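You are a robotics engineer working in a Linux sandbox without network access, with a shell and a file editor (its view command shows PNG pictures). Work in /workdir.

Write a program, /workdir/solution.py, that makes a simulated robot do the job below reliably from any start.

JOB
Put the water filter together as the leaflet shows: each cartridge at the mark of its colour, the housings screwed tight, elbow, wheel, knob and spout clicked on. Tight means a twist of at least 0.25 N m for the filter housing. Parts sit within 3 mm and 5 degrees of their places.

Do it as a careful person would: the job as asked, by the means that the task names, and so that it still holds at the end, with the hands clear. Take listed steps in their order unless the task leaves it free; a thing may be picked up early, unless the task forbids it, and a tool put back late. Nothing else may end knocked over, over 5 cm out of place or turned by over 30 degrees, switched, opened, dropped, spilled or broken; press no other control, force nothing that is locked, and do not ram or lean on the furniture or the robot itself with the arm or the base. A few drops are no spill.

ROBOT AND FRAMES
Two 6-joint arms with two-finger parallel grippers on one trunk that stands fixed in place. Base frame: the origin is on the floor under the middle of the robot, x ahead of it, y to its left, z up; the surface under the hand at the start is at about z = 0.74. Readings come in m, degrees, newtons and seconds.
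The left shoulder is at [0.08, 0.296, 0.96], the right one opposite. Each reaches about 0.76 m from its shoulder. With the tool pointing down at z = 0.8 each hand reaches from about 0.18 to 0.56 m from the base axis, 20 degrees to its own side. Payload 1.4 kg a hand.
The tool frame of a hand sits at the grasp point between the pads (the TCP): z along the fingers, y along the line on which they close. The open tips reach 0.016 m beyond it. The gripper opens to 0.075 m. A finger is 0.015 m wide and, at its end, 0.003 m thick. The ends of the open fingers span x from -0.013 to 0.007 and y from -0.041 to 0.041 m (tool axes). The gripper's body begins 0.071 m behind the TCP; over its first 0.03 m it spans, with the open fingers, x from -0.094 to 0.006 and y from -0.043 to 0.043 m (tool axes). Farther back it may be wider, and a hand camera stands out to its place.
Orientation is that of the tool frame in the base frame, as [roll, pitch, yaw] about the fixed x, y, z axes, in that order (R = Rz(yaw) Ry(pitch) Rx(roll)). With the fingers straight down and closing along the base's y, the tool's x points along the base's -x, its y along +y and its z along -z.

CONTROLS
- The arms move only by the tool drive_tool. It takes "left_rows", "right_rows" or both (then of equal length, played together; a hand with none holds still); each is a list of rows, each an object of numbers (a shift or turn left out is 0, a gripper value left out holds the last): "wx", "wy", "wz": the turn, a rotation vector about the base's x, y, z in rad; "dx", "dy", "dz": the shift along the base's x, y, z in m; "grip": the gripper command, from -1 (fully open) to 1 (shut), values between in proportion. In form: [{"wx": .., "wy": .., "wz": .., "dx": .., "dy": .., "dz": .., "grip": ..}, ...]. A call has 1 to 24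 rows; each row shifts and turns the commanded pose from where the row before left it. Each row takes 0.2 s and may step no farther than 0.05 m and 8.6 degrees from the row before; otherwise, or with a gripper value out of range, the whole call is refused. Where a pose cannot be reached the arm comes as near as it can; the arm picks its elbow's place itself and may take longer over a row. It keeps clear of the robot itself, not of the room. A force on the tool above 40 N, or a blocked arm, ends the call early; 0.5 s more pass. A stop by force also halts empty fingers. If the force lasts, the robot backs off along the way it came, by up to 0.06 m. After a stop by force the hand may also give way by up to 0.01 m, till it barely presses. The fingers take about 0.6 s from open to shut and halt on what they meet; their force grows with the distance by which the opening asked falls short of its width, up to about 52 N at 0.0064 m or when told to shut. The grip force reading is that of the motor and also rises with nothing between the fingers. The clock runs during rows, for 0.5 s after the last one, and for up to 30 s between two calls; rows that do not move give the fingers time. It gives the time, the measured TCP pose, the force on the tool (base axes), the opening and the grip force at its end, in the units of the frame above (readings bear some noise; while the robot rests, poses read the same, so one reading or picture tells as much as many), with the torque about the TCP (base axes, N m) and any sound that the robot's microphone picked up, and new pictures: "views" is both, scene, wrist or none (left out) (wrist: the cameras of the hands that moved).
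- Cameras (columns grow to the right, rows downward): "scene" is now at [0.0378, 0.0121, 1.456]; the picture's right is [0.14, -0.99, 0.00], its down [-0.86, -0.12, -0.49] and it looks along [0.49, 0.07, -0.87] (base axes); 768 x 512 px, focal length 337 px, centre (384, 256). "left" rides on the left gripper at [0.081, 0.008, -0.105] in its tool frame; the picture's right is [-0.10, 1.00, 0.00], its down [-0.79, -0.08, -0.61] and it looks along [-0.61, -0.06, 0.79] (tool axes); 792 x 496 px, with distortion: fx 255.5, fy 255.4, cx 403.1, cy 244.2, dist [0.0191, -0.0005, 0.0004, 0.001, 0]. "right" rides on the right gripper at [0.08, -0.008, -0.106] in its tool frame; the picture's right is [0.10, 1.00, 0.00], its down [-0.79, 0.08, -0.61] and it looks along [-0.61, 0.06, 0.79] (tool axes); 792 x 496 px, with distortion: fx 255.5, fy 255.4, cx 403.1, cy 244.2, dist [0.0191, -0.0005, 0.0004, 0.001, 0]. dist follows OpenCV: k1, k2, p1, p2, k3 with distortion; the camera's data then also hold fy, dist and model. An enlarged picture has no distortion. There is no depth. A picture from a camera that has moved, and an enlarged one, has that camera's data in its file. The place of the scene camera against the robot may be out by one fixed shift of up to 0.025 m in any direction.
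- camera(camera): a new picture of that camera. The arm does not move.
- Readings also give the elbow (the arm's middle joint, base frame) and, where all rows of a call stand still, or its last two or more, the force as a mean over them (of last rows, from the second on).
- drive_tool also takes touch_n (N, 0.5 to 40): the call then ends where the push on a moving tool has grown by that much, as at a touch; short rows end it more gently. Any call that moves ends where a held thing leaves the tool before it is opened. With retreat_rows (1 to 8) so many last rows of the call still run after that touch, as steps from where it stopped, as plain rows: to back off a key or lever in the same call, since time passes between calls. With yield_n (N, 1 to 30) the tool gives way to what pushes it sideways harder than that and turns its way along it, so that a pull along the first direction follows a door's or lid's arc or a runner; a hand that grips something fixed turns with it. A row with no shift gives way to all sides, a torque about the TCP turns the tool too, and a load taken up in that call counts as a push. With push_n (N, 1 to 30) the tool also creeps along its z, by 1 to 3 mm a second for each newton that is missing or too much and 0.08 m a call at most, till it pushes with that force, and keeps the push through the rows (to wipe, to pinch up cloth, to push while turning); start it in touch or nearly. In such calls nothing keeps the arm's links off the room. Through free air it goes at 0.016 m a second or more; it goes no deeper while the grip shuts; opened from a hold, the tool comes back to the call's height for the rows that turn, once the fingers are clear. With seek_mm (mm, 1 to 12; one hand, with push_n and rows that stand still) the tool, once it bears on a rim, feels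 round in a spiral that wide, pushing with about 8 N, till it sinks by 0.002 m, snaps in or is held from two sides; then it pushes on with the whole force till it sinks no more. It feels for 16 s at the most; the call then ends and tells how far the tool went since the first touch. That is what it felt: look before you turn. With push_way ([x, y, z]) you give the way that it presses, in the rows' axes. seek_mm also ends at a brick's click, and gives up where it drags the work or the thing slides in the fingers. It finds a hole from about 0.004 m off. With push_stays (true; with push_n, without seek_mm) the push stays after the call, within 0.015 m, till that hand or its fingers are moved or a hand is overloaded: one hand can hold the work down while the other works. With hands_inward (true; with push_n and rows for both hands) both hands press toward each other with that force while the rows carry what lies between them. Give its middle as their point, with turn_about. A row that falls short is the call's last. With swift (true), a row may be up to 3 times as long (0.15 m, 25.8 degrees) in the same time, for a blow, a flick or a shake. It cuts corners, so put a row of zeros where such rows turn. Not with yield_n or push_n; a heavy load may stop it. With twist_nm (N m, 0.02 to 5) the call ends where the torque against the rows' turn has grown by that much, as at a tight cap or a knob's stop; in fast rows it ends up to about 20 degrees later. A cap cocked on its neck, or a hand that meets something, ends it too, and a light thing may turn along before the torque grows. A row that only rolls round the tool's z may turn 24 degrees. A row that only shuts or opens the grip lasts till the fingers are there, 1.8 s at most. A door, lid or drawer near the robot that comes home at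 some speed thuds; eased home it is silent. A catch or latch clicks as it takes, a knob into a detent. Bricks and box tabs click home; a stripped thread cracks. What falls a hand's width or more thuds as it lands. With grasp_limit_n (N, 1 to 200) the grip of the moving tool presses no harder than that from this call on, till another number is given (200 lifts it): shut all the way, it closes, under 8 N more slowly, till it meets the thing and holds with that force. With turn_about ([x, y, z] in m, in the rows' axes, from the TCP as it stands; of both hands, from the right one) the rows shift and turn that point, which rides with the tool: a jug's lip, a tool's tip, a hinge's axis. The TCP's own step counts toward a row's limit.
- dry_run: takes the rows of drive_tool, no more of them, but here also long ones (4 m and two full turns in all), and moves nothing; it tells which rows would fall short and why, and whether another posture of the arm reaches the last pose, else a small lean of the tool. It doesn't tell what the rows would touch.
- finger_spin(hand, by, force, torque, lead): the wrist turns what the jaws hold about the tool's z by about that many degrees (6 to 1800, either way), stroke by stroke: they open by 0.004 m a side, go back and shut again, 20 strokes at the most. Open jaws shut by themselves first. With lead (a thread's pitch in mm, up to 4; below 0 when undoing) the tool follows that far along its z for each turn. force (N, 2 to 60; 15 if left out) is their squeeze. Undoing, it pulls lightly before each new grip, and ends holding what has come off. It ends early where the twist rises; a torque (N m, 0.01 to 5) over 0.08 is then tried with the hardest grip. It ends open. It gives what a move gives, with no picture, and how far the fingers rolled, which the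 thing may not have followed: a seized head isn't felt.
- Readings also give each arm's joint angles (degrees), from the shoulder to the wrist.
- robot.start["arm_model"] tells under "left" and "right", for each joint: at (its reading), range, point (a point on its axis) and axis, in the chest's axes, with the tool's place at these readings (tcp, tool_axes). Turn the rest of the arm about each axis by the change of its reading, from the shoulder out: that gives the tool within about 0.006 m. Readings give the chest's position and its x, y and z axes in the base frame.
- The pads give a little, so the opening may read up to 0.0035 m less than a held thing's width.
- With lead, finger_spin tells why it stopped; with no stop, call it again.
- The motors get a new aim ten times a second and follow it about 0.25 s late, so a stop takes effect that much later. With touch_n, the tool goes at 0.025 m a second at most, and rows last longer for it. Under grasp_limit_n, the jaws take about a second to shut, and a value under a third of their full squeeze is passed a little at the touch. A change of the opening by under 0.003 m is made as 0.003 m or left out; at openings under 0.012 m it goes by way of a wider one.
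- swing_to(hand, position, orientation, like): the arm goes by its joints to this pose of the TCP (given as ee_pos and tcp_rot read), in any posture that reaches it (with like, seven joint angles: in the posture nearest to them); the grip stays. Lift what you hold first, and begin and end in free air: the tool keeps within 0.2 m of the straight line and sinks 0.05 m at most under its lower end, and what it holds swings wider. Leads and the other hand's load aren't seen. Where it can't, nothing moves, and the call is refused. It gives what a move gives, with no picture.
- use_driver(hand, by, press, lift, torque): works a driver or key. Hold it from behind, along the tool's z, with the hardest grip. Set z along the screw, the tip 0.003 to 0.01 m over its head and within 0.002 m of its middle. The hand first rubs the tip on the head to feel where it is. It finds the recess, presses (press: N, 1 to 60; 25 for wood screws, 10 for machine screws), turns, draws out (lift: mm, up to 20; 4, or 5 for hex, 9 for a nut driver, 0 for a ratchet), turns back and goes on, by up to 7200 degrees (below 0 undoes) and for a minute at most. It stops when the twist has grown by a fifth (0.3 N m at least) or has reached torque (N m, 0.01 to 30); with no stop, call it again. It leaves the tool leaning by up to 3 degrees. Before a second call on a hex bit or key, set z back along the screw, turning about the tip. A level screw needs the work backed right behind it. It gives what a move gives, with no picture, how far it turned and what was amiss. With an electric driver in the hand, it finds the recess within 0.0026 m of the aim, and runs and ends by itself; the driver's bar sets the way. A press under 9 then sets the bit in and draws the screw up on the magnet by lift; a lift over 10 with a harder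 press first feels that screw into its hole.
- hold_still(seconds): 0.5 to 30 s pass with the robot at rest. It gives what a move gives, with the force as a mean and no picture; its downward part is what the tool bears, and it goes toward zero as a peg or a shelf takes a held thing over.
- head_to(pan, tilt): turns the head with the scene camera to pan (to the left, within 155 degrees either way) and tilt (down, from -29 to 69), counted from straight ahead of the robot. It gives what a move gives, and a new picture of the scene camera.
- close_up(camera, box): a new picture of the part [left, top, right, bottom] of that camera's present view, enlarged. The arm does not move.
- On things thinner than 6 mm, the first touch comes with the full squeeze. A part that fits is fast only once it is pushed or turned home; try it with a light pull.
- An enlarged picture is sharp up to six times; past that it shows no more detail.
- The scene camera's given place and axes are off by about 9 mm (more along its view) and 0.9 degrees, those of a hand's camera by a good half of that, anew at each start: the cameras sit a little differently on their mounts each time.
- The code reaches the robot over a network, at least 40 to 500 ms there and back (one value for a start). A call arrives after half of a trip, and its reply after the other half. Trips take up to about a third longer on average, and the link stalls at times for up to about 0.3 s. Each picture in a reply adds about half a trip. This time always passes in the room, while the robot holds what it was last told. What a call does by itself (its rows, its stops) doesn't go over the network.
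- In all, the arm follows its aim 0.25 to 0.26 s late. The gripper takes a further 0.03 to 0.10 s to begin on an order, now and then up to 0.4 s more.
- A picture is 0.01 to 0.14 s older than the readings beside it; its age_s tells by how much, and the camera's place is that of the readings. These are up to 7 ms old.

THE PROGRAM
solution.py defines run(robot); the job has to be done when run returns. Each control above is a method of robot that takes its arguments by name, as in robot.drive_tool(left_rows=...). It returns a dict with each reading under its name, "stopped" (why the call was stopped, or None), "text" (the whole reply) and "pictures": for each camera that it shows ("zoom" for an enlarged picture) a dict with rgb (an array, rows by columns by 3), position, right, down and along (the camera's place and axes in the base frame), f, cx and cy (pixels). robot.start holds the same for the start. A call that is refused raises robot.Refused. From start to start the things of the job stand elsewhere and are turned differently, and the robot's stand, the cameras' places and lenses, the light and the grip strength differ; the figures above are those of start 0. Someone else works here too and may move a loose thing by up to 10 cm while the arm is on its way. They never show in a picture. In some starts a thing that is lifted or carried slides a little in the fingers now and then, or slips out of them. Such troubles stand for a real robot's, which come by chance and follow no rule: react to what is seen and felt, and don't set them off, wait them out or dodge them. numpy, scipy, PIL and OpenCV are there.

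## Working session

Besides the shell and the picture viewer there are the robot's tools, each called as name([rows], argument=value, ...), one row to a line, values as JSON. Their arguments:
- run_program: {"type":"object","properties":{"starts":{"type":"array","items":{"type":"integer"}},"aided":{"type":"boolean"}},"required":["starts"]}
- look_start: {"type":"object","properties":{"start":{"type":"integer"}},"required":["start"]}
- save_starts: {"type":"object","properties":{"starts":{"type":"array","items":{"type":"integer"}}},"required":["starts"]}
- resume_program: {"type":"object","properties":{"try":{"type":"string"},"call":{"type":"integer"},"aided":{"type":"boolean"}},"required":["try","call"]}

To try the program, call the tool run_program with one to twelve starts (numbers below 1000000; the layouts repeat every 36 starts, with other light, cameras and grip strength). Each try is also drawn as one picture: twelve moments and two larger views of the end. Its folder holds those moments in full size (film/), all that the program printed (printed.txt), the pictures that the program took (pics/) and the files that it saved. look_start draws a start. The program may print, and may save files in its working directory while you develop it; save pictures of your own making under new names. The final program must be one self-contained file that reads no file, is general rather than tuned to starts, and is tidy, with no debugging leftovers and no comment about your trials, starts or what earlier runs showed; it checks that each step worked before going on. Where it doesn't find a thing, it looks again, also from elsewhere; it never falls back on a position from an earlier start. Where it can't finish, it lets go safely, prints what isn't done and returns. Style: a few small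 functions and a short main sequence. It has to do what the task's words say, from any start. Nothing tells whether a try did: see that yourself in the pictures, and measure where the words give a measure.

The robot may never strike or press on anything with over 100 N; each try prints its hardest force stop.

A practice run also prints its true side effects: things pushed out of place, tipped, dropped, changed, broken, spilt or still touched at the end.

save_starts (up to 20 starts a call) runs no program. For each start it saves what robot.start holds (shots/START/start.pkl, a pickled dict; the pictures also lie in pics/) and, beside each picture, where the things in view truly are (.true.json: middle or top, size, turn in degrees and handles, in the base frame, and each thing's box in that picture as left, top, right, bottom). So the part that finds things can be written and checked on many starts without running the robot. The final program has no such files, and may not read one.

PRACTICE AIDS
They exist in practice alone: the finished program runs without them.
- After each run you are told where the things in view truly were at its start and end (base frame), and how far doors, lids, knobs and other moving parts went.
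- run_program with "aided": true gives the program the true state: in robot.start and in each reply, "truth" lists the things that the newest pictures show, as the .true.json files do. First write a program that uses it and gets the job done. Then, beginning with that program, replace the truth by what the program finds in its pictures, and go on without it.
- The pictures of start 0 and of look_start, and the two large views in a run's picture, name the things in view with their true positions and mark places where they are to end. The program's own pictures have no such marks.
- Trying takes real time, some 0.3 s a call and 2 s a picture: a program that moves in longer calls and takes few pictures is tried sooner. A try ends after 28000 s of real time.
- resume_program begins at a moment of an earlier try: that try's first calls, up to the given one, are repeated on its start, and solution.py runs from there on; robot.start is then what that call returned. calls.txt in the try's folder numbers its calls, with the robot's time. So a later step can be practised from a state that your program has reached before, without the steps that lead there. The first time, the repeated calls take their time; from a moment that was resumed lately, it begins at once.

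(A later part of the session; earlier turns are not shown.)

```bash
cd /workdir; cat src/work.py; cat src/parts.py
```

```text
# ---------------------------------------------------------------- handling


def close_view(eye, thing):
    return eye.zoom(apply(thing.X, thing.kind.corners), 0.02, 0.2 * MM)


def look(arm, thing, shifts, yaw):
    """Refines a thing's pose, known to so many mm and degrees, with the hand's camera. On its seat it may lean."""
    lean, pivot = (0.7, thing.middle) if thing.carrier is None else (3, thing.X[:3, 3])
    fit = arm.cell.fit(thing, thing.X, [close_view(arm, thing)], doubt(shifts, (lean, lean, yaw)), pivot)
    if fit.share < 0.5 and fit.count >= 25:
        raise Setback(f"the {thing.kind.name} is not where it was")
    thing.put(fit.X, thing.carrier)


def look_in_hand(arm):
    """Refines the pose of what the hand holds, which may have slid in the fingers; gives how much it has changed."""
    thing, T = arm.held, arm.tool()
    X, view, pad, axes = thing.X, close_view(arm, thing), apply(T, arm.way.pad), T[:3, :3]
    fit = arm.cell.fit(thing, T @ arm.grasp, [view], doubt((1, 0.5, 1), 1, axes), pad)
    for swing in np.radians((0, -25, 25, -50, 50)):
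        guess = nudged(T @ arm.grasp, np.r_[0, 0, 0, swing * axes[:, 1]], pad)
        loose = arm.cell.fit(thing, guess, [view], doubt((6, 0.7, 6), (1.5, 12, 1.5), axes), pad)
        if merit(loose) > merit(fit) + 0.08:
            fit, arm.grasp = loose, inv(T) @ loose.X
        if fit.share > 0.6:
            break
    if fit.share < 0.45:
        raise Setback(f"the {thing.kind.name} has shifted in the fingers")
    thing.put(fit.X, arm)
    return norm(apply(fit.X - X, thing.kind.corners)).max()


def look_at_base(arm, seat):
    """Refines the base's pose with the head's camera, and then round a seat with the hand's."""
    cell, base, shares = arm.cell, arm.cell.base, []
    base.put(raised(upright(base.X), TABLE - base.X[2, 3]))
    patch = seat[:3, 3] * (1, 1, 0) + lattice((-0.05, 0.05), (-0.04, 0.04), DECK * MM)
    for eye, points, spread in ((cell.head, BASE.corners, doubt((4, 4, 0.1), (0.05, 0.05, 1.5))), (arm, patch, doubt(1.3, 0.4))):
        fit = cell.fit(base, base.X, [eye.zoom(apply(base.X, points), 0.02)], spread, apply(base.X, seat[:3, 3]))
        if fit.count >= 40:
            shares.append(fit.share)
            base.put(fit.X if fit.share > 0.6 else base.X)
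    if max(shares, default=1) < 0.6:
        raise Setback("the base is not where it was")


def approach(arm, thing, way):
    """Brings the open fingers round a thing."""
    park(arm.cell.other(arm))
    travel(arm, above(thing.X @ way.T))
    arm.jaws(way.opening)
    look(arm, thing, (5, 5, 1.2), 5)
    arm.glide(above(thing.X @ way.T, 0.03))
    look(arm, thing, (1.5, 1.5, 1), 2)
    arm.glide(thing.X @ way.T, 0.15)
    arm.settle(thing.X @ way.T, way.pad, 1.2 * MM, 3)


def grips_it(arm, way):
    return max(way.width - 4.5 * MM, 0.8 * MM) < arm.width < way.width + 3 * MM


def shut(arm, thing, way):
    arm.jaws(0)
    say('gripped', thing.kind.name, arm.width / MM, 'err', apply(inv(thing.X @ way.T) @ arm.tool(), way.pad) / MM - way.pad / MM)
    if not grips_it(arm, way):
        arm.jaws(way.opening)
        raise Setback(f"the fingers missed the {thing.kind.name}")


def take(arm, thing, way):
    """Grips a thing, which the fingers centre between them."""
    approach(arm, thing, way)
    shut(arm, thing, way)
    thing.put(thing.X, arm)
    thing.local = pose(p=(0, -apply(thing.local, way.at)[1], 0)) @ thing.local
    arm.held, arm.way, arm.grasp, arm.heard = thing, way, thing.local, ""


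def pick(thing, arm, way, T):
    thing.put(T @ inv(way.T))
    take(arm, thing, way)
    T = arm.tool()
    for height in (0.008, 0.02, 0.05):
        arm.glide(raised(T, height), 0.2)
    if not grips_it(arm, way):
        raise Setback(f"the {thing.kind.name} has slipped from the fingers")


def let_go(arm, carrier=None):
    arm.held.put(arm.held.X, carrier)
    arm.held = None
    withdraw(arm, np.clip(arm.way.width + SLACK, 0.013, arm.way.opening))


def withdraw(arm, opening):
    arm.jaws(opening)
    arm.glide(above(arm.tool(), 0.07), 0.2)


def holding_at(arm, X, height=0.0):
    """The tool's pose with which the held thing is so high over pose X."""
    return raised(X, height) @ inv(arm.held.local)


def descend(arm, X, clear):
    """Lowers the held thing in short steps towards pose X till it is borne, steering it while it is higher than `clear`."""
    forces, lag = [], 0
    for height in np.arange((arm.held.X - X)[2, 3] - 3 * MM, -0.02, -3 * MM):
        arm.glide(holding_at(arm, X, height), 0.1, free=False)
        off = (arm.held.X - X)[:3, 3]
        forces.append(arm.force[2])
        say('   down %.0f' % (height / MM), off / MM, arm.force)
        if off[2] > clear:
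            lag = off[2] - height
            arm.aim = arm.joints(pose(p=0.7 * off * (1, 1, 0)) @ arm.tool(arm.aim))
        if forces[-1] > np.median(forces) + 3 or off[2] - height > lag + 5 * MM:
            break
    return off


def lean_on(arm, X, *forces):
    """Exerts one force after another with the foot of the held thing where it is, keeping it turned as pose X."""
    arm.press(holding_at(arm, pose(X[:3, :3], arm.held.X[:3, 3])), arm.held.local[:3, 3], *forces)


def coax(arm, X):
    """Works the held thing down to pose X with a light push that circles; gives how high over X it stops sinking."""
    before, height, sway = np.inf, (arm.held.X - X)[2, 3], 1.2 if arm.held.kind is SPOUT else 2.5
    while 2 * MM < height < before - MM:
        lean_on(arm, X, *(sway * rz(2 * circle(16))[..., 0] - 5 * UP), -5 * UP)
        say('   coaxed', (arm.held.X - X)[:3, 3] / MM, arm.force)
        lean_on(arm, X, 0 * UP)
        before, height = height, (arm.held.X - X)[2, 3]
        say('   relaxed', (arm.held.X - X)[:3, 3] / MM, arm.force)
    return height


def bear_down(arm, X, force):
    """Presses the held thing down at pose X, pushing aside no more than it takes to keep the soft arm near its aim."""
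    T, foot, forces = holding_at(arm, X), arm.held.local[:3, 3], force * lattice(*[np.linspace(-0.6, 0.6, 49)] * 2, -1)
    aims = arm.straining(T, foot, forces)
    excess = [norm((arm.tool(aims) - T)[:, :3, 3]) - 0.097, 0.5 * (np.abs(aims - arm.joints(T)).max(1) - 10 * DEG), -margin(aims)]
    arm.press(T, foot, forces[(norm(forces[:, :2]) + 1000 * np.clip(excess, 0, None).sum(0)).argmin()])


def set_down(arm, X):
    """Puts the held thing on the table at pose X."""
    thing = arm.held
    travel(arm, holding_at(arm, X, 0.025))
    with suppress(Setback):
        look_in_hand(arm)
    descend(arm, X, 4 * MM)
    lean_on(arm, X, 0 * UP)
    let_go(arm)
    thing.put(pose(X[:3, :3], np.r_[thing.X[:2, 3], X[2, 3]]))
    look(arm, thing, (2, 2, 1.2), 4)


def fetch(thing, seat, depth):
    """Brings a thing over its seat; gives the arm, and the seat turned as the thing is."""
    plan = Plan(thing, seat, depth + 0.012)
    for _ in range(7):
        if not isinstance(thing.carrier, Arm):
            choice = plan.take()
            say('take', thing.kind.name, choice[0].name, desc(choice[2]), choice[1].at / MM)
            pick(thing, *choice)
        arm = thing.carrier
        final, X = plan.bring(arm)
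        say('bring', final, desc(holding_at(arm, X)), X[:3, 3])
        if not final:
            set_down(arm, X)
            continue
        turned = inv(thing.cell.base.X) @ X
        travel(arm, holding_at(arm, X, depth + 0.025))
        look_at_base(arm, seat)
        if look_in_hand(arm) < 4 * MM:
            return arm, pose(rz(bearing(turned[:3, 0])), seat[:3, 3])
    raise Setback(f"the {thing.kind.name} could not be brought to its place")


def line_up(arm, seat, height):
    """Brings the held thing to a height over its seat, and sees anew where both are."""
    arm.glide(holding_at(arm, arm.cell.base.X @ seat, height))
    look_at_base(arm, seat)
    look_in_hand(arm)
    state(arm, arm.held, seat, 'lined up')


def hover(arm, seat, height):
    """Holds the held thing just over its seat, at a height."""
    line_up(arm, seat, height + 2 * MM)
    arm.settle(holding_at(arm, arm.cell.base.X @ seat, height), arm.held.local[:3, 3], vertical=0.3)
    state(arm, arm.held, seat, 'hovers')


def insert(arm, seat, depth):
    """Lowers the held thing onto its seat. Where it stays on the rim, it tries the likeliest spot that is left."""
    def catches(aims):
        return np.exp(-(norm(spots - aims[..., None, :]) / (1.5 * MM)) ** 2)

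    spots = lattice(*[np.linspace(-4, 4, 17) * MM] * 2, 0)
    odds = np.exp(-norm(spots) / MM)
    for _ in range(8):
        aside = spots[(catches(spots) @ odds).argmax()]
        X = pose(p=aside) @ arm.cell.base.X @ seat
        landed = aside + descend(arm, X, depth) * (1, 1, 0)
        if coax(arm, X) < depth / 2 and norm((arm.held.X - X)[:2, 3]) < 8 * MM:
            return
        odds *= 1 - 0.9 * catches(landed)
        line_up(arm, seat, depth + 0.022)
    raise Setback(f"the {arm.held.kind.name} does not go on")


def push_home(arm, seat, limit):
    """Presses the held thing onto its seat harder and harder, till it clicks or the force has reached the limit."""
    thing, X = arm.held, arm.cell.base.X @ seat
    for force in np.arange(7, limit + 1, 1.5):
        with suppress(Setback):
            bear_down(arm, X, force)
        state(arm, arm.held, seat, 'press %.1f' % force)
        listen(arm, thing)
        if thing.fast or not grips_it(arm, arm.way):
            break
    for force in (4, 0.5):
        lean_on(arm, thing.X, -force * UP)
    state(arm, arm.held, seat, 'relaxed')


def listen(arm, thing):
    """Notes whether a thing has last clicked on or popped off."""
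    on, off, arm.heard = arm.heard.rfind("snap"), arm.heard.rfind("pop"), ""
    thing.fast = thing.fast if on == off else on > off


def measure(arm, thing, seat):
    """How far a thing on the base is from its seat, as a shift and a turn in the base's axes."""
    look_at_base(arm, seat)
    look(arm, thing, (1, 1, 2.5), 1)
    state(arm, thing, seat, 'measured')
    return step_between(seat, thing.local, seat[:3, 3])


def wind(arm, thing, way, start, end, pace, down=0.0, **options):
    """Turns the hand about the axis of a thing on its seat, pressing down."""
    q = arm.joints(thing.X @ pose(rz(np.linspace(start, end, 16))) @ way.T)
    return arm.follow(q + torques(arm.name, q, -down * UP, way.pad) / STIFFNESS, pace, free=not down, **options)


def twist(arm, thing):
    """The torque with which a thing resists being turned clockwise."""
    return (arm.torque + np.cross((arm.tool() - thing.X)[:3, 3], arm.force))[2]


# ---------------------------------------------------------------- the kit (sizes in mm, z up as mounted)

DECK = 35
NECKS = (-100, -15, 70)
# Colours are lightness, red less green and blue less green, in logs and counted from the table's.
WHITE, BLACK, GREY, WOOD = (0.45, 0.13, -0.11), (-0.8, 0.1, -0.06), (-0.1, 0.12, -0.07), (-0.2, 0.37, -0.41)
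LEAF, NAVY, SCARLET, LEMON = (-0.5, -0.41, -0.46), (-0.65, -0.14, 0.23), (-0.46, 0.75, -0.34), (-0.05, 0.3, -0.95)
UPRIGHT, INVERTED, ON_SIDE = rx(np.radians([0, 180, 90]))


class Kind:
    """A sort of thing: its shape, its colour at some dots, the ways it can lie and the ways to hold it."""

    def __init__(self, name, shape, colour, dots, lies=(UPRIGHT,), grips=(), round_=False, blanks=np.zeros((0, 3))):
        self.name, self.shape, self.colour, self.round = name, shape, np.array(colour), round_
        self.dots, self.blanks, self.corners = np.array(dots) * MM, np.array(blanks) * MM, shape.corners()
        self.middle = (self.corners.min(0) + self.corners.max(0)) / 2
        self.radius = norm(self.corners - self.middle).max()
        self.lies = [pose(R, np.r_[-(R @ self.middle)[:2], -(self.corners @ R[2]).min()]) for R in lies]
        self.grips, self.large = list(grips), self.radius > 0.12

    def layings(self, count):
        """Its poses on a level surface, turned in so many ways where that makes a difference."""
        return np.vstack([pose(rz(circle(1 if self.round and abs(lie[2, 2]) > 0.9 else count))) @ lie for lie in self.lies])


class Grip:
    """A way to hold: the pads' point `pad` lies at `at`, the tool's axes are R, and the jaws close to `width`."""

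    def __init__(self, at, R, pad, width, cost=0.0, play=18):
        self.T = shift(*at) @ pose(R) @ shift(-pad[0], 0, -pad[1])
        self.width, self.opening, self.cost = width * MM, min(75, width + play) * MM, cost
        self.at, self.pad = np.array(at) * MM, np.array([pad[0], 0, pad[1]]) * MM


def grips(at, pad, width, leans, headings=(0,), **more):
    return [Grip(at, tool_axes(h * DEG, lean * DEG), pad, width, **more) for h in headings for lean in leans]


def blind(lean):
    """The cost of a lean at which a tall thing hides its own foot from the hand's camera."""
    return 0.7 * (-60 < lean < -15)


def on_flanks(along_x, along_z):
    """The two ways in which a flat thing lies, sloping by so much along its x and z as it gets thinner."""
    return [rx(side * math.pi / 2) @ turn_onto(np.array([along_x, side, along_z]), np.array([0, side, 0])) for side in (1, -1)]


def hoop(radius, *heights):
    return np.vstack([rz(circle(8))[..., 0] * radius + z * UP for z in heights])


def base_kind():
    shape = Shape(box((-198, 198), (-58, 58), (2, DECK - 2))).frame((0, 0, DECK - 5), (195, 55), 2, LIGHT, 1, 5)
    for x, y, r, h in [(x, 0, 5.7, 24) for x in NECKS] + [(-170, 28, 4.8, 14), (-170, -28, 2.8, 8), (160, -28, 3.8, 12)]:
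        at = shift(x, y, DECK)
        shape.lathe([(0, 0), (r, 0), (r, h - 1.2), (r - 1.2, h), (0, h)], DARK, at).solids.append(Tube(0, h - 1, r, at=at))
    for x in NECKS:
        at = shift(x, 0, DECK)
        shape.lathe([(23, 16), (20.3, 16), (20.3, 0)], LIGHT, at, {1: LIGHT}).solids.append(Tube(-2, 16, 23, 20.3, at))
        shape.frame((x, -46, DECK + 0.2), (17, 7), 1, DARK)
    at = shift(160, 30, DECK)
    shape.lathe([(12, 0), (12, 22), (8, 22), (7, 21)], ANY, at, {1: ANY, 2: ANY}).solids.append(Tube(-2, 22, 12, at=at))
    dots = np.r_[lattice((-190, -140, -57, 28, 120, 188), (-48, 0, 48), DECK)]
    blanks = np.r_[lattice((-222, 222), (-40, 0, 40), DECK), lattice((-150, -50, 50, 150), (-90, 90), DECK / 2)]
    return Kind("base", shape, WHITE, dots, blanks=blanks)


def leaflet_kind():
    def on_sheet(xs, heights):
        return lattice(xs, 0, heights) @ rx(30 * DEG)

    shape = Shape(Block(np.r_[lattice((-212, 212), (1, 200), 0), on_sheet((-212, 212), 300) + (0, 1, 0)]))
    shape.line((-208, 0, 0), (208, 0, 0), -UP, YELLOW)
    for side in (-1, 1):
        shape.line(*on_sheet(211 * side, (3, 130)), (side, 0, 0), YELLOW)
    dots = np.r_[on_sheet(np.linspace(-200, 200, 9), 9), on_sheet((-200, 200), (45, 90, 130))]
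    blanks = np.r_[lattice(np.linspace(-200, 200, 7), -16, 0), on_sheet((-226, 226), (10, 50, 90))]
    return Kind("leaflet", shape, WHITE, dots, blanks=blanks)


def rest_kind():
    shape = Shape(box((-135, 135), (-22, 22), (0, 4)), *[box((-135, 135), ys, (0, 13.9)) for ys in ((-15, -9), (9, 15))])
    shape.frame((0, 0, 4), (135, 22), 3, YELLOW, 1).frame((0, 0, 0), (135, 22), 3, YELLOW, -1)
    return Kind("seal rest", shape, WOOD, lattice((-128, -90, -45, 0, 45, 90, 128), (-12, 0, 12), 14),
                blanks=lattice((-148, 148), (-15, 15), 5))


def block_kind():
    shape = Shape(Tube(0, 33, 40)).lathe([(0, 0), (40, 0), (40, 33), (0, 33)], YELLOW, creases={2: ANY})
    return Kind("spout block", shape, WOOD, np.r_[hoop(33, 33), hoop(40, 15)], round_=True)


def ring_kind():
    shape = Shape(Tube(0, 3.5, 29.3, 25.3)).lathe([(25.3, 3.5), (25.3, 0), (29.5, 0), (29.5, 3.5), (25.3, 3.5), (25.3, 0)], RED)
    ways = [way for y in (27.4, -27.4) for pad, cost in (((2.5, 12), 0), ((3, 14.8), 1))
            for way in grips((0, y, 2), pad, 4, range(0, 51, 10), cost=cost, play=9)]
    return Kind("ring", shape, SCARLET, hoop(27.4, 3.5), grips=ways, round_=True)


def cartridge_kind(name, colour, cue):
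    profile = [(6.3, 10), (6.3, 2), (8, 0), (18.9, 0), (18.9, 6), (18.3, 6), (18.3, 84), (18.9, 84), (18.9, 90), (8, 90), (6.3, 88), (6.3, 80)]
    shape = Shape(Tube(0, 90, 18.4, 8)).lathe(profile, cue, creases={1: ANY, 3: ANY, 8: ANY, 10: LIGHT}, skip=(4, 5, 6, 7))
    ways = [way for lean in range(-60, 76, 15) for way in grips((0, 0, 68), (-3, 0), 36, [lean], cost=blind(lean))]
    return Kind(name, shape, colour, np.r_[hoop(18, 10, 45, 80), hoop(13, 0, 90)], (UPRIGHT, ON_SIDE), ways, True)


def housing_kind():
    shape = Shape(Tube(0, 16, 28.7, 24), Tube(16, 97, 27.7, 24), Tube(94, 98, 27), Tube(98, 118.5, 18.3))
    shape.lathe([(26.8, 2), (26.8, 0), (28.9, 0), (28.9, 16.2)], BLUE).band(28.9, 16.2, -1, BLUE)
    shape.lathe([(28.8, 16.2), (27.8, 94.3)], ANY).band(27.7, 94.3, 1, BLUE)
    shape.lathe([(27.7, 94.3), (27.7, 97.4), (27, 98.9), (18.5, 98.9), (18.5, 117.5), (17.3, 119), (0, 119)], BLUE)
    ways = [way for lean in range(-120, 121, 15)
            for way in grips((0, 0, 76), (-3, 0), 56, [lean], cost=max(0, lean - 60) / 25 + blind(lean))]
    return Kind("housing", shape, NAVY, np.r_[hoop(28, 8, 97), hoop(18.5, 110), hoop(10, 120)], (UPRIGHT, ON_SIDE, INVERTED), ways, True)


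def dial_kind(name, colour, cue, r, h, pads):
    shape = Shape(Tube(0, h - 0.5, r)).lathe([(0, 0), (r, 0), (r, h - 1.4), (r - 1.2, h), (0, h)], cue, creases={3: ANY})
    ways = [way for z, pad, cost in pads for way in grips((0, 0, z), pad, 2 * r, range(-60, 91, 10), cost=cost)]
    return Kind(name, shape, colour, np.r_[hoop(0.7 * r, 0, h), hoop(r, h / 2)], (UPRIGHT, INVERTED, ON_SIDE), ways, True)


def elbow_kind():
    at = shift(0, 0, 25) @ pose(ry(math.pi / 2))
    shape = Shape(Tube(0, 33, 9.5, 6.4), Tube(12, 33, 9.5), Tube(0, 20, 8, at=at), Tube(20, 24, 6.4, at=at))
    shape.lathe([(5.1, 10), (5.1, 1.4), (6.4, 0), (9.5, 0), (9.5, 32.2), (7.7, 34), (0, 34)], ANY, creases={1: ANY, 3: ANY})
    shape.lathe([(8, 6), (8, 20), (6.4, 20), (6.4, 24), (3.4, 24), (3.4, 22)], ANY, at, {4: LIGHT})
    ways = grips((7.25, 0, 25), (1, 10), 33.5, (-90, -75, -60, -42, -30, -15, 0, 15, 30, 45, 55, 62, 75, 90), (90, -90))
    ways += grips((2, 0, 24), (-2, 4), 19, range(-60, 61, 15), (0, 180))
    lies = on_flanks(-0.08, 0)
    ways += [Grip((0, 0, 17), lie.T @ tool_axes(h * DEG, lean * DEG), (2, 11), 34)
             for lie in lies for h in (0, 180) for lean in (0, 15, 30, 45)]
    dots = np.r_[hoop(9.5, 4, 17, 30), apply(at, hoop(8, 12, 19) * MM) / MM]
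    return Kind("elbow", shape, GREY, dots, (*lies, UPRIGHT), ways)


def spout_kind():
    shape = Shape(Tube(0, 40, 6), Tube(40, 66, 9), Tube(66, 126, 4))
    shape.lathe([(0, 0), (6, 0), (6, 40), (9, 40), (9, 66), (4, 70), (4, 126)], ANY, skip=(5,))
    arch = [*((40, 0, 125.7) - 40 * ry(circle(16)[:9])[..., 0]), np.array([80, 0, 111])]
    for a, b in zip(arch, arch[1:]):
        at = pose(ry(math.atan2(*(b - a)[::2])), a * MM)
        shape.lathe([(4, 0), (4, norm(b - a))], ANY, at).solids.append(Tube(0, norm(b - a), 4, at=at))
    shape.lathe([(0, 0), (4, 0), (4, 2)], ANY, shift(*arch[-1]))
    ways = grips((0, 0, 54), (-3, 3), 18, (-30, -15, 50, 60, 75), range(0, 360, 15))
    ways += grips((0, 0, 54), (0, 10), 18, (60, 68, 75, 90), (90, -90), cost=0.3)
    ways += grips((0, 0, 88), (-3, 3), 8, (72, 85), range(0, 360, 15), cost=1.5)
    ways += grips((0, 0, 88), (0, 10), 8, (72, 85), (90, -90), cost=1.8)
    return Kind("spout", shape, GREY, np.r_[hoop(9, 50, 60), hoop(4, 85, 110), arch + lattice(0, 4.5, 0), arch - lattice(0, 4.5, 0)], on_flanks(-0.045, -0.032), ways)


BASE, LEAFLET, REST, BLOCK = base_kind(), leaflet_kind(), rest_kind(), block_kind()
RING, HOUSING, ELBOW, SPOUT = ring_kind(), housing_kind(), elbow_kind(), spout_kind()
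CARTRIDGES = [cartridge_kind("white cartridge", WHITE, ANY), cartridge_kind("black cartridge", BLACK, DARK),
              cartridge_kind("green cartridge", LEAF, GREEN)]
WHEEL = dial_kind("wheel", LEMON, YELLOW, 13.7, 13, [(8, (2, 12), 0)])
KNOB = dial_kind("knob", BLACK, DARK, 14.7, 22, [(13, (0, 8), 0), (15, (1, 10), 0.3)])
# Ways to turn a part that stands on its seat, and to push a ring down with a fingertip on either side of its neck.
CAP_GRIPS = grips((0, 0, 113.5), (0, 8), 37.4, (20, 30, 40, 50), range(0, 360, 15), play=15)
SWIVEL_GRIPS = SPOUT.grips + grips((80, 0, 119), (0, 8), 8, (30, 45, 60, 75), range(0, 360, 15), cost=0.3, play=32)
RING_PUSHES = [way for turn in range(-45, 46, 15)
               for way in grips((0, 0, 4.5), (0, 16), 51, (0, 15, 30), (turn, turn + 180), cost=abs(turn) / 15, play=0)]


def finger_shape(width):
    """The fingers' edges as the hand's camera sees them, in the tool's frame."""
    shape = Shape()
    for side in (1, -1):
        back = [(6.2, side * (width / 2 + t), z) for z, t in zip((9, 2, -8, -16, -26, -36, -46), (3.7, 5.1, 6.6, 9.1, 13.4, 17.6, 21.8))]
        face = [(x, side * (width / 2 - 0.8 - x * 0.058), z) for x, z in ((-2, 13.2), (-6, 11.9), (-11, 7.8), (-17, 3.7), (-25, -5.2), (-35, -16.9))]
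        for chain, out in ((back, side), (face, -side)):
            for a, b in zip(chain, chain[1:]):
                shape.line(a, b, (0, out, 0), DARK)
        shape.line((6.2, side * (width / 2 + 0.4), 15.2), (6.2, side * (width / 2 + 2), 15.2), (1, 0, 1), DARK)
    return shape


# A finger in sections from tip to root: z, the x where it ends on its far side, and its thickness.
FINGER = [(16, 0, 3), (9, -11, 4), (-8, -28, 7), (-28, -46, 14.5), (-48, -62, 23)]
PALM = Shape(box((-85, -3), (-43, 43), (-85, -65)), box((-92, -73), (-18, 18), (-115, -85)),
             Tube(-195, -85, 29, at=shift(-44, 0, 0)), box((-20, 55), (-14, 14), (-130, -112)))


def jaws_shape(width):
    shape = Shape()
    for side in (1, -1):
        rings = [[(x, side * (width / 2 + y), z) for x, y in ((6.5, -0.5), (6.5, t + 0.5), (far, -0.5), (far, t * 0.7))]
                 for z, far, t in FINGER]
        shape.solids += [Block(a + b) for a, b in zip(rings, rings[1:])]
        shape.solids.append(box((-94, 6), (side * width / 2, side * (width / 2 + 26)), (-65, -48)))
    return shape


def hand_probes():
    """Balls that wrap the hand: place, side of the finger that each rides on, and radius."""
    balls = []
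    for side in (1, -1):
        for z in (16, 12, 6, -1, -8, -18, -28, -38, -48):
            far, t = [np.interp(-z, *np.array(FINGER)[:, [0, k]].T * [[-1], [1]]) for k in (1, 2)]
            for x in np.linspace(6.2, far, 2 + int(-far / 14)):
                balls += [(x, side * y, z, side, max(0, -z * 0.04)) for y in (0, t * (1 - 0.3 * (6.2 - x) / (6.2 - far)))]
        balls += [(x, side * y, -58, side, 8) for x in np.linspace(-87, -1, 8) for y in (7, 17)]
    balls += [(x, y, -76, 0, 12) for x in np.linspace(-80, -8, 5) for y in np.linspace(-32, 32, 5)]
    balls += [(-44, 0, z, 0, 33) for z in (-110, -140, -170)] + [(-80, 0, -100, 0, 23)]
    balls += [(x, 0, -121, 0, 12) for x in (0, 20, 40, 60)] + [(88, y, -117, 0, 20) for y in (-7, 7)]
    balls = np.array(balls, float)
    return balls[:, :3] * MM, balls[:, 3], balls[:, 4] * MM


PROBES, PROBE_SIDES, PROBE_RADII = hand_probes()
```

```bash
cd /workdir; cat src/arm.py src/survey.py
```

```text
# ---------------------------------------------------------------- the arms and cameras

ROW_KEYS = ("dx", "dy", "dz", "wx", "wy", "wz")
OPEN = 0.075
STIFFNESS = np.array([80.0, 80, 80, 10, 10, 10])
# What an arm's model may be out by: joint zeros, sag, the foot's pose and the camera's pose.
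ARM_DOUBT = np.r_[np.array([1, 1.2, 1.2, 3.5, 3.5, 3.5]) * DEG, np.array([0.15, 0.2, 1, 1.2]) * DEG,
                  [15 * MM] * 3, [0.7 * DEG] * 3, [5 * MM] * 3, [0.5 * DEG] * 3]


class Setback(Exception):
    """A step has gone wrong, and may be tried again."""


class Eye:
    """A camera; its pose is known once the robot has been calibrated."""

    def __init__(self, cell, name):
        self.cell, self.name, self.picture = cell, name, cell.robot.start["pictures"][name]

    def lens(self):
        return Lens(self.picture, self.camera())

    def whole(self):
        return View(self.cell.robot.camera(camera=self.name)["pictures"][self.name], self.camera(), self.screens())

    def zoom(self, points, border, detail=0.3 * MM):
        """An enlarged view of the points and a border round them, with no finer pixels there than `detail`."""
        lens = self.lens()
        uv = lens.pixels(np.vstack([points + border * way for way in (*lens.T[:3, :2].T, *-lens.T[:3, :2].T)])).clip(0, lens.size)
        finest = detail * lens.f[0] / norm(np.mean(points, 0) - lens.eye)
        size = lens.size * np.clip(max(finest, (np.ptp(uv, axis=0) / lens.size).max()), 1 / 6, 1)
        low = ((uv.min(0) + uv.max(0) - size) / 2).clip(0, lens.size - size)
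        if size[0] > 0.85 * lens.size[0]:
            return self.whole()
        reply = self.cell.robot.close_up(camera=self.name, box=[int(v) for v in (*low, *(low + size))])
        return View(reply["pictures"]["zoom"], lens.T, self.screens())

    def screens(self):
        return [body for arm in self.cell.arms for body in arm.bodies()]


class Head(Eye):
    def __init__(self, cell):
        super().__init__(cell, "scene")
        self.mount, self.level_known = np.eye(4), False

    def turn(self, pan, tilt):
        self.picture = self.cell.robot.head_to(pan=pan, tilt=tilt)["pictures"]["scene"]

    def camera(self):
        return camera_pose(self.picture) @ self.mount

    def level(self, X):
        """Corrects the camera's pose so that X, as seen by it, stands level on the table; gives X corrected."""
        C = self.camera()
        fix = nudged(np.eye(4), np.r_[0, 0, 0, rotvec(turn_onto(X[:3, 2], UP))], C[:3, 3])
        fix = raised(fix, TABLE - (fix @ X)[2, 3])
        self.mount, self.level_known = self.mount @ inv(C) @ fix @ C, True
        return fix @ X


class Arm(Eye):
    """An arm with its hand and camera. Joint angles are those read; poses are the true ones."""

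    def __init__(self, cell, hand):
        super().__init__(cell, hand)
        self.errors, self.sightings, self.heard = np.zeros(len(ARM_DOUBT)), [], ""
        self.held = self.way = self.grasp = None
        self.note(cell.robot.start)
        self.aim = self.q
        self.mount = inv(pose_of(cell.robot.start, hand)) @ camera_pose(self.picture)

    def note(self, reply):
        self.q = inverse(self.name, pose_of(reply, self.name))
        self.width, self.squeeze = reply[self.name + "_gripper_width"], reply[self.name + "_gripper_force"]
        self.force, self.torque = np.array(reply[self.name + "_ft_force"]), np.array(reply[self.name + "_ft_torque"])

    def sag(self, q, errors):
        weight = torques(self.name, q, -10 * UP, [-0.044, 0, -0.11])
        return errors[:6] + weight * np.r_[0, errors[6:10], 0]

    def foot(self, errors):
        return nudged(np.eye(4), errors[10:16], FOOT[self.name])

    def tool(self, q=None, errors=None):
        q, errors = self.q if q is None else q, self.errors if errors is None else errors
        return self.foot(errors) @ forward(self.name, q + self.sag(q, errors))[0]

    def camera(self, q=None, errors=None):
        errors = self.errors if errors is None else errors
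        return self.tool(q, errors) @ nudged(self.mount, errors[16:], self.mount[:3, 3])

    def joints(self, T):
        true = inverse(self.name, inv(self.foot(self.errors)) @ T)
        return true - self.sag(true - self.sag(true, self.errors), self.errors)

    def links(self, q):
        """The elbow, wrist and cross joints."""
        return apply(self.foot(self.errors), forward(self.name, q + self.errors[:6])[1][..., 2:5, :])

    def balls(self, q, opening):
        """Balls that wrap the hand, the wrist and the forearm: places and radii."""
        hand = apply(self.tool(q), PROBES + np.multiply.outer(opening, np.outer(PROBE_SIDES, [0, 0.5, 0])))
        mix = np.array([(0.8, 0.2, 0), (0.6, 0.4, 0), (0.4, 0.6, 0), (0.2, 0.8, 0), (0, 1, 0), (0, 0.5, 0.5), (0, 0, 1)])
        return np.concatenate([hand, mix @ self.links(q)], -2), np.r_[PROBE_RADII, [0.055] * 7]

    def bodies(self):
        T, (elbow, wrist, cross) = self.tool(), self.links(self.q)
        limbs = [Tube(-30, norm(b - a) / MM + 30, r, at=pose(turn_onto(UP, b - a), a))
                 for a, b, r in ((FOOT[self.name], elbow, 60), (elbow, wrist, 50), (wrist, cross, 45))]
        return [(jaws_shape(self.width / MM), T), (PALM, T), (Shape(*limbs), np.eye(4))]

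    def sight(self, fit, X, camera, floor, fingers=False):
        """Refines the arm's model by a fit of a thing whose pose X is known."""
        whiten = inv(np.linalg.cholesky(fit.covariance + floor @ floor.T))
        self.sightings.append((self.q, X @ inv(fit.X) @ camera, fit.pivot, whiten, fingers))
        q, seen, pivot, whiten, fingers = map(np.array, zip(*self.sightings))

        def misfit(x):
            errors = x * ARM_DOUBT
            frame = np.where(fingers[:, None, None], inv(self.tool(q, errors)), np.eye(4))
            steps = step_between(seen, frame @ self.camera(q, errors), pivot)
            return np.r_[x, np.einsum("nij,nj->ni", whiten, steps).ravel()]

        self.errors = least_squares(misfit, self.errors / ARM_DOUBT, ftol=1e-4).x * ARM_DOUBT

    def drive(self, path, free=True, grip=None, **guard):
        """Plays joint angles as rows, and gives whether the guard stopped them.

        In free air, the next rows make up for most of what these fell short.
        """
        for first in range(0, len(path), 24):
            T = forward(self.name, np.vstack([self.aim, path[first:first + 24]]))[0]
            rows = [dict(zip(ROW_KEYS, map(float, step))) for step in step_between(T[:-1], T[1:], T[:-1, :3, 3])]
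            if grip is not None:
                rows[0]["grip"] = float(1 - 2 * min(grip, OPEN) / OPEN)
            reply = self.cell.robot.drive_tool(**{self.name + "_rows": rows}, **guard)
            for arm in self.cell.arms:
                arm.note(reply)
            self.aim = self.q if reply["stopped"] else path[first:first + 24][-1]
            self.heard += reply.get("heard") or ""
            if reply["stopped"] and not guard:
                raise Setback(f"the {self.name} arm was stopped: {reply['stopped']}")
            if reply["stopped"]:
                return True
        if free:
            self.aim = self.aim + 0.6 * (self.q - self.aim)
        return False

    def follow(self, path, pace=1.0, **options):
        """Goes smoothly through a dense path of joint angles; pace 1 is the fastest."""
        path = path + np.outer(np.linspace(1, 0, len(path)), self.aim - path[0])
        T = forward(self.name, path)[0]
        step = step_between(T[:-1], T[1:], T[:-1, :3, 3])
        effort = np.max([norm(step[:, :3]) / 0.045, norm(step[:, 3:]) / 0.135, np.abs(np.diff(path, axis=0)).max(1) / 0.18], 0)
        gone = np.r_[0, np.cumsum(effort / pace + 1e-9)]
        t = np.linspace(0, 1, 2 + int(1.35 * gone[-1]))[1:]
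        t = gone[-1] * (t + 0.65 * t * (1 - t) * (2 * t - 1))
        return self.drive(np.array([np.interp(t, gone, column) for column in path.T]).T, **options)

    def line(self, A, B, count=12):
        step = step_between(A, B, A[:3, 3])
        return self.joints(np.array([nudged(A, step * t, A[:3, 3]) for t in np.linspace(0, 1, count)]))

    def glide(self, T, pace=0.25, **options):
        path = self.line(self.tool(), T)
        if margin(path).min() < -0.03:
            raise Setback(f"the {self.name} arm cannot reach there")
        return self.follow(path, pace, **options)

    def settle(self, T, point, within=0.8 * MM, tries=5, vertical=1.0):
        """Brings a point of the tool to where it is at pose T; the joints' friction leaves a new error each time."""
        for _ in range(tries):
            if norm(apply(self.tool() - T, point) * (1, 1, vertical)) < within:
                break
            self.glide(T)

    def straining(self, T, point, force):
        """The joint angles to aim at so that the soft joints exert a force at a point of the tool, at pose T."""
        q = self.joints(T)
        return q + torques(self.name, q, np.asarray(force)[..., None, :], point) / STIFFNESS

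    def press(self, T, point, *forces):
        self.follow(through(self.aim, *self.straining(T, point, forces)), 0.4, free=False)

    def jaws(self, opening):
        self.drive(self.aim[None], False, opening)


# ---------------------------------------------------------------- finding things

TINT = np.array([[1 / 3, 1, 0], [1 / 3, -1, -1], [1 / 3, 0, 1]], np.float32)


class Thing:
    """One thing of the kit. Its pose counts from its carrier: the base, the arm that holds it, or nothing."""

    def __init__(self, cell, kind):
        self.cell, self.kind, self.seat = cell, kind, None
        self.forget()

    def forget(self):
        self.carrier, self.local, self.fast = None, None, False

    @property
    def X(self):
        return self.frame() @ self.local

    def frame(self):
        return np.eye(4) if self.carrier is None else self.carrier.tool() if isinstance(self.carrier, Arm) else self.carrier.X

    def put(self, X, carrier=None):
        self.carrier = carrier
        self.local = inv(self.frame()) @ X

    @property
    def middle(self):
        return apply(self.X, self.kind.middle)

    @property
    def body(self):
        return self.kind.shape, self.X


def tints(view):
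    """Each pixel's colour as counted from the table's."""
    spots = lattice(np.arange(0.24, 0.76, 0.02), np.arange(-0.56, 0.57, 0.02), TABLE)
    colours = sample(view.log, view.pixels(spots[view.shows(spots)])[None])[0]
    blueness = colours[:, 2] - colours[:, 0]
    table = np.median(colours[blueness >= np.percentile(blueness, 55)], 0)
    return (view.log - table) @ TINT


def likeness(tint, colour):
    """From 0 to 1, how near tints come to a colour."""
    tolerance = np.r_[0.33, [0.025 + 0.22 * norm(colour[1:])] * 2] + [0, 0.015, 0.015] * np.array(colour[0] < -0.7)
    return np.exp(-0.5 * (((tint - colour) / tolerance) ** 2).sum(-1)).astype(np.float32)


def table_top(view):
    """The table's outline, as far as the view shows it."""
    spots = np.stack(np.meshgrid(np.arange(0.05, 1.0, 0.01), np.arange(-0.9, 0.9, 0.01), TABLE, indexing="ij"), -1)[:, :, 0]
    tint = sample(tints(view), view.pixels(spots))
    plain = (np.abs(tint) < (0.5, 0.05, 0.05)).all(-1) & view.shows(spots)
    plain = cv2.morphologyEx(plain.astype(np.uint8), cv2.MORPH_OPEN, np.ones((3, 3)))
    _, labels, stats, _ = cv2.connectedComponentsWithStats(plain)
    return ConvexHull(spots[(plain > 0) & (stats[labels, cv2.CC_STAT_AREA] > 150)][:, :2]).equations


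def inside(outline, points):
    """How far points lie inside an outline."""
    return -(points[..., :2] @ outline[:, :2].T + outline[:, 2]).max(-1)


def colour_map(kind, view, known):
    """From 0 to 1, how like the kind's colour each pixel is; 0 on the known bodies."""
    like = likeness(tints(view), kind.colour)
    for shape, X in known:
        for solid in shape.solids:
            cv2.fillConvexPoly(like, cv2.convexHull(view.pixels(apply(X, solid.corners)).round().astype(np.int32)), 0)
    return cv2.GaussianBlur(like, (0, 0), 0.8)


def seen_dots(kind, X, eye):
    dots = apply(X, kind.dots)
    return dots[~hidden([(kind.shape, X)], dots, eye)]


def proposals(kind, view, spots, like, count):
    """Up to so many poses, at different spots and likeliest first, at which the view has the kind's colour."""
    near = cv2.dilate(like, np.ones((5, 5)))
    scores, poses = [0.12], [np.zeros((4, 4))]
    for turned in kind.layings(60 if kind.large else 12):
        dots, blanks = seen_dots(kind, turned, view.eye - spots.mean(0)), apply(turned, kind.blanks)
        at = spots[sample(near, view.pixels((spots + dots[len(dots) // 2])[:, None]))[:, 0] > 0.15] if len(dots) > 4 else []
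        if len(at):
            values = sample(like, view.pixels(at[:30000, None] + np.r_[dots, blanks]))
            score = values[:, :len(dots)].mean(1) - values[:, len(dots):].sum(1) / max(1, len(blanks))
            best = np.argsort(-score)[:300]
            scores += list(score[best])
            poses += list(pose(p=at[best]) @ turned)
    scores, poses, chosen = np.array(scores), np.array(poses), []
    sights = unit(apply(poses, kind.middle) - view.eye)
    while len(chosen) < count and scores.argmax():
        chosen.append(poses[scores.argmax()])
        apart = norm(sights - sights[scores.argmax()])[1:] * norm(chosen[-1][:3, 3] - view.eye)
        scores[1:][apart < min(0.7 * kind.radius, 0.06)] = 0
    return chosen


def lookalikes(kind, X, view):
    """The ways in which a kind may lie where the view shows something like pose X, each laid on the edges there."""
    middle, spread = apply(X, kind.middle), doubt(np.array([400, 400, 15]) * kind.radius, (1, 1, 5))
    sight, level, found = middle - view.eye, apply(X, kind.corners)[:, 2].min(), []
    for Y in kind.layings(24):
        height = level + apply(Y, kind.middle)[2]
        pivot = middle + sight * (height - middle[2]) / sight[2]
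        Y = pose(p=np.r_[pivot[:2], level]) @ Y
        trace = Trace(view, kind.shape, Y, pivot)
        if len(trace.uv) > 20:
            step, score = search(trace, spread)
            found.append((score, nudged(Y, step, pivot)))
    return [Y for _, Y in sorted(found, key=lambda option: -option[0])[:6]]


class Cell:
    """The robot, and what it knows of the things on the table."""

    def __init__(self, robot):
        self.robot, self.arms, self.outline, self.chance = robot, [], None, np.random.default_rng(0)
        self.arms, self.head = [Arm(self, hand) for hand in SIDE], Head(self)
        new = partial(Thing, self)
        self.base, self.leaflet, self.rest, self.block, self.wheel, self.knob, self.elbow, self.spout = map(
            new, (BASE, LEAFLET, REST, BLOCK, WHEEL, KNOB, ELBOW, SPOUT))
        self.rings, self.cartridges, self.housings = [list(map(new, kinds)) for kinds in ([RING] * 3, CARTRIDGES, [HOUSING] * 3)]
        self.things = [self.base, self.leaflet, self.rest, self.block, *self.rings, *self.housings, *self.cartridges,
                       self.wheel, self.knob, self.spout, self.elbow]

    def other(self, arm):
        return self.arms[arm is self.arms[0]]

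    def bodies(self, *without):
        return [thing.body for thing in self.things if thing.local is not None and thing not in without
                and (thing.carrier is not self.base or self.base.local is not None)]

    def fit(self, thing, guess, views, spread, pivot=None):
        """Fits a thing in views in which other things may hide it."""
        others = self.bodies(thing) if thing is not self.leaflet else []
        pivot = apply(guess, thing.kind.middle) if pivot is None else pivot
        return Fit(thing.kind.shape, guess, [view.behind(others) for view in views], pivot, spread)

    def spots(self, thing):
        """The places where a thing may be: on the table or on top of something, and a part within reach."""
        step = 0.008 if thing.kind.large else 0.006
        spots = lattice(np.arange(0.1, 0.95, step), np.arange(-0.8, 0.8, step), TABLE)
        reach = norm((spots[:, None] - list(FOOT.values()))[..., :2]).min(1)
        spots = spots[(inside(self.outline, spots) > 0) & (reach < (0.78 if thing.kind.grips else 1))]
        for under, half, height in ((self.rest, (0.14, 0.03), 14), (self.base, (0.2, 0.06), DECK)):
            if under.local is not None and thing.kind.grips:
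                spots[(np.abs(apply(inv(under.X), spots)[:, :2]) < half).all(1), 2] += height * MM
        return spots

    def find(self, thing, eye, view):
        """Looks for a thing in a view and checks each likely place in an enlarged one."""
        kind, fits = thing.kind, []
        backdrops = [other for other in self.things if other.kind.large and likeness(other.kind.colour, kind.colour) < 0.15]
        like = colour_map(kind, view, self.bodies(thing, *backdrops) + view.screens)
        places = [[X] for X in proposals(kind, view, self.spots(thing), like, 6)]
        if kind is SPOUT and self.block.local is not None:
            places.insert(0, list(leaning(raised(upright(self.block.X), 4 * MM), circle(24), 4)))
        if kind is SPOUT and thing.seat is not None:
            places.insert(0, list(leaning(self.base.X @ thing.seat, circle(24), 2)))
        for guesses in places:
            close = eye.zoom(np.vstack([apply(X, kind.corners) for X in guesses]), 0.02 + min(0.04, 0.6 * kind.radius))
            spread = doubt((4, 4, 1.5), (1, 1, 6))
            if kind.large:
                guesses += [guesses[0] @ pose(rz(math.pi))] * (kind is BASE)
                spread = doubt((20, 20, 1.5), (0.5, 0.5, 4)) if self.head.level_known else doubt(12, (1, 1, 3))
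            elif len(guesses) == 1:
                guesses = lookalikes(kind, guesses[0], close.behind(self.bodies(thing)))
            for fit in [self.fit(thing, X, [close], spread) for X in guesses]:
                dots = seen_dots(kind, fit.X, view.eye)
                if len(dots) and sample(like, view.pixels(dots)[None]).mean() > 0.1:
                    fits.append(fit)
            if max(map(merit, fits), default=0) > 0.7:
                break
        best = max(fits, key=merit, default=None)
        if best is not None and merit(best) > 0.55:
            thing.put(best.X)
        return best


def leaning(hole, yaw, degrees):
    """The spout's pose in a hole, where it leans towards its outlet."""
    return hole @ pose(rz(yaw)) @ shift(-degrees / 3, 0, 0) @ pose(ry(degrees * DEG))


def merit(fit):
    return fit.share * min(1, fit.count / 60) + 1e-4 * fit.count
```

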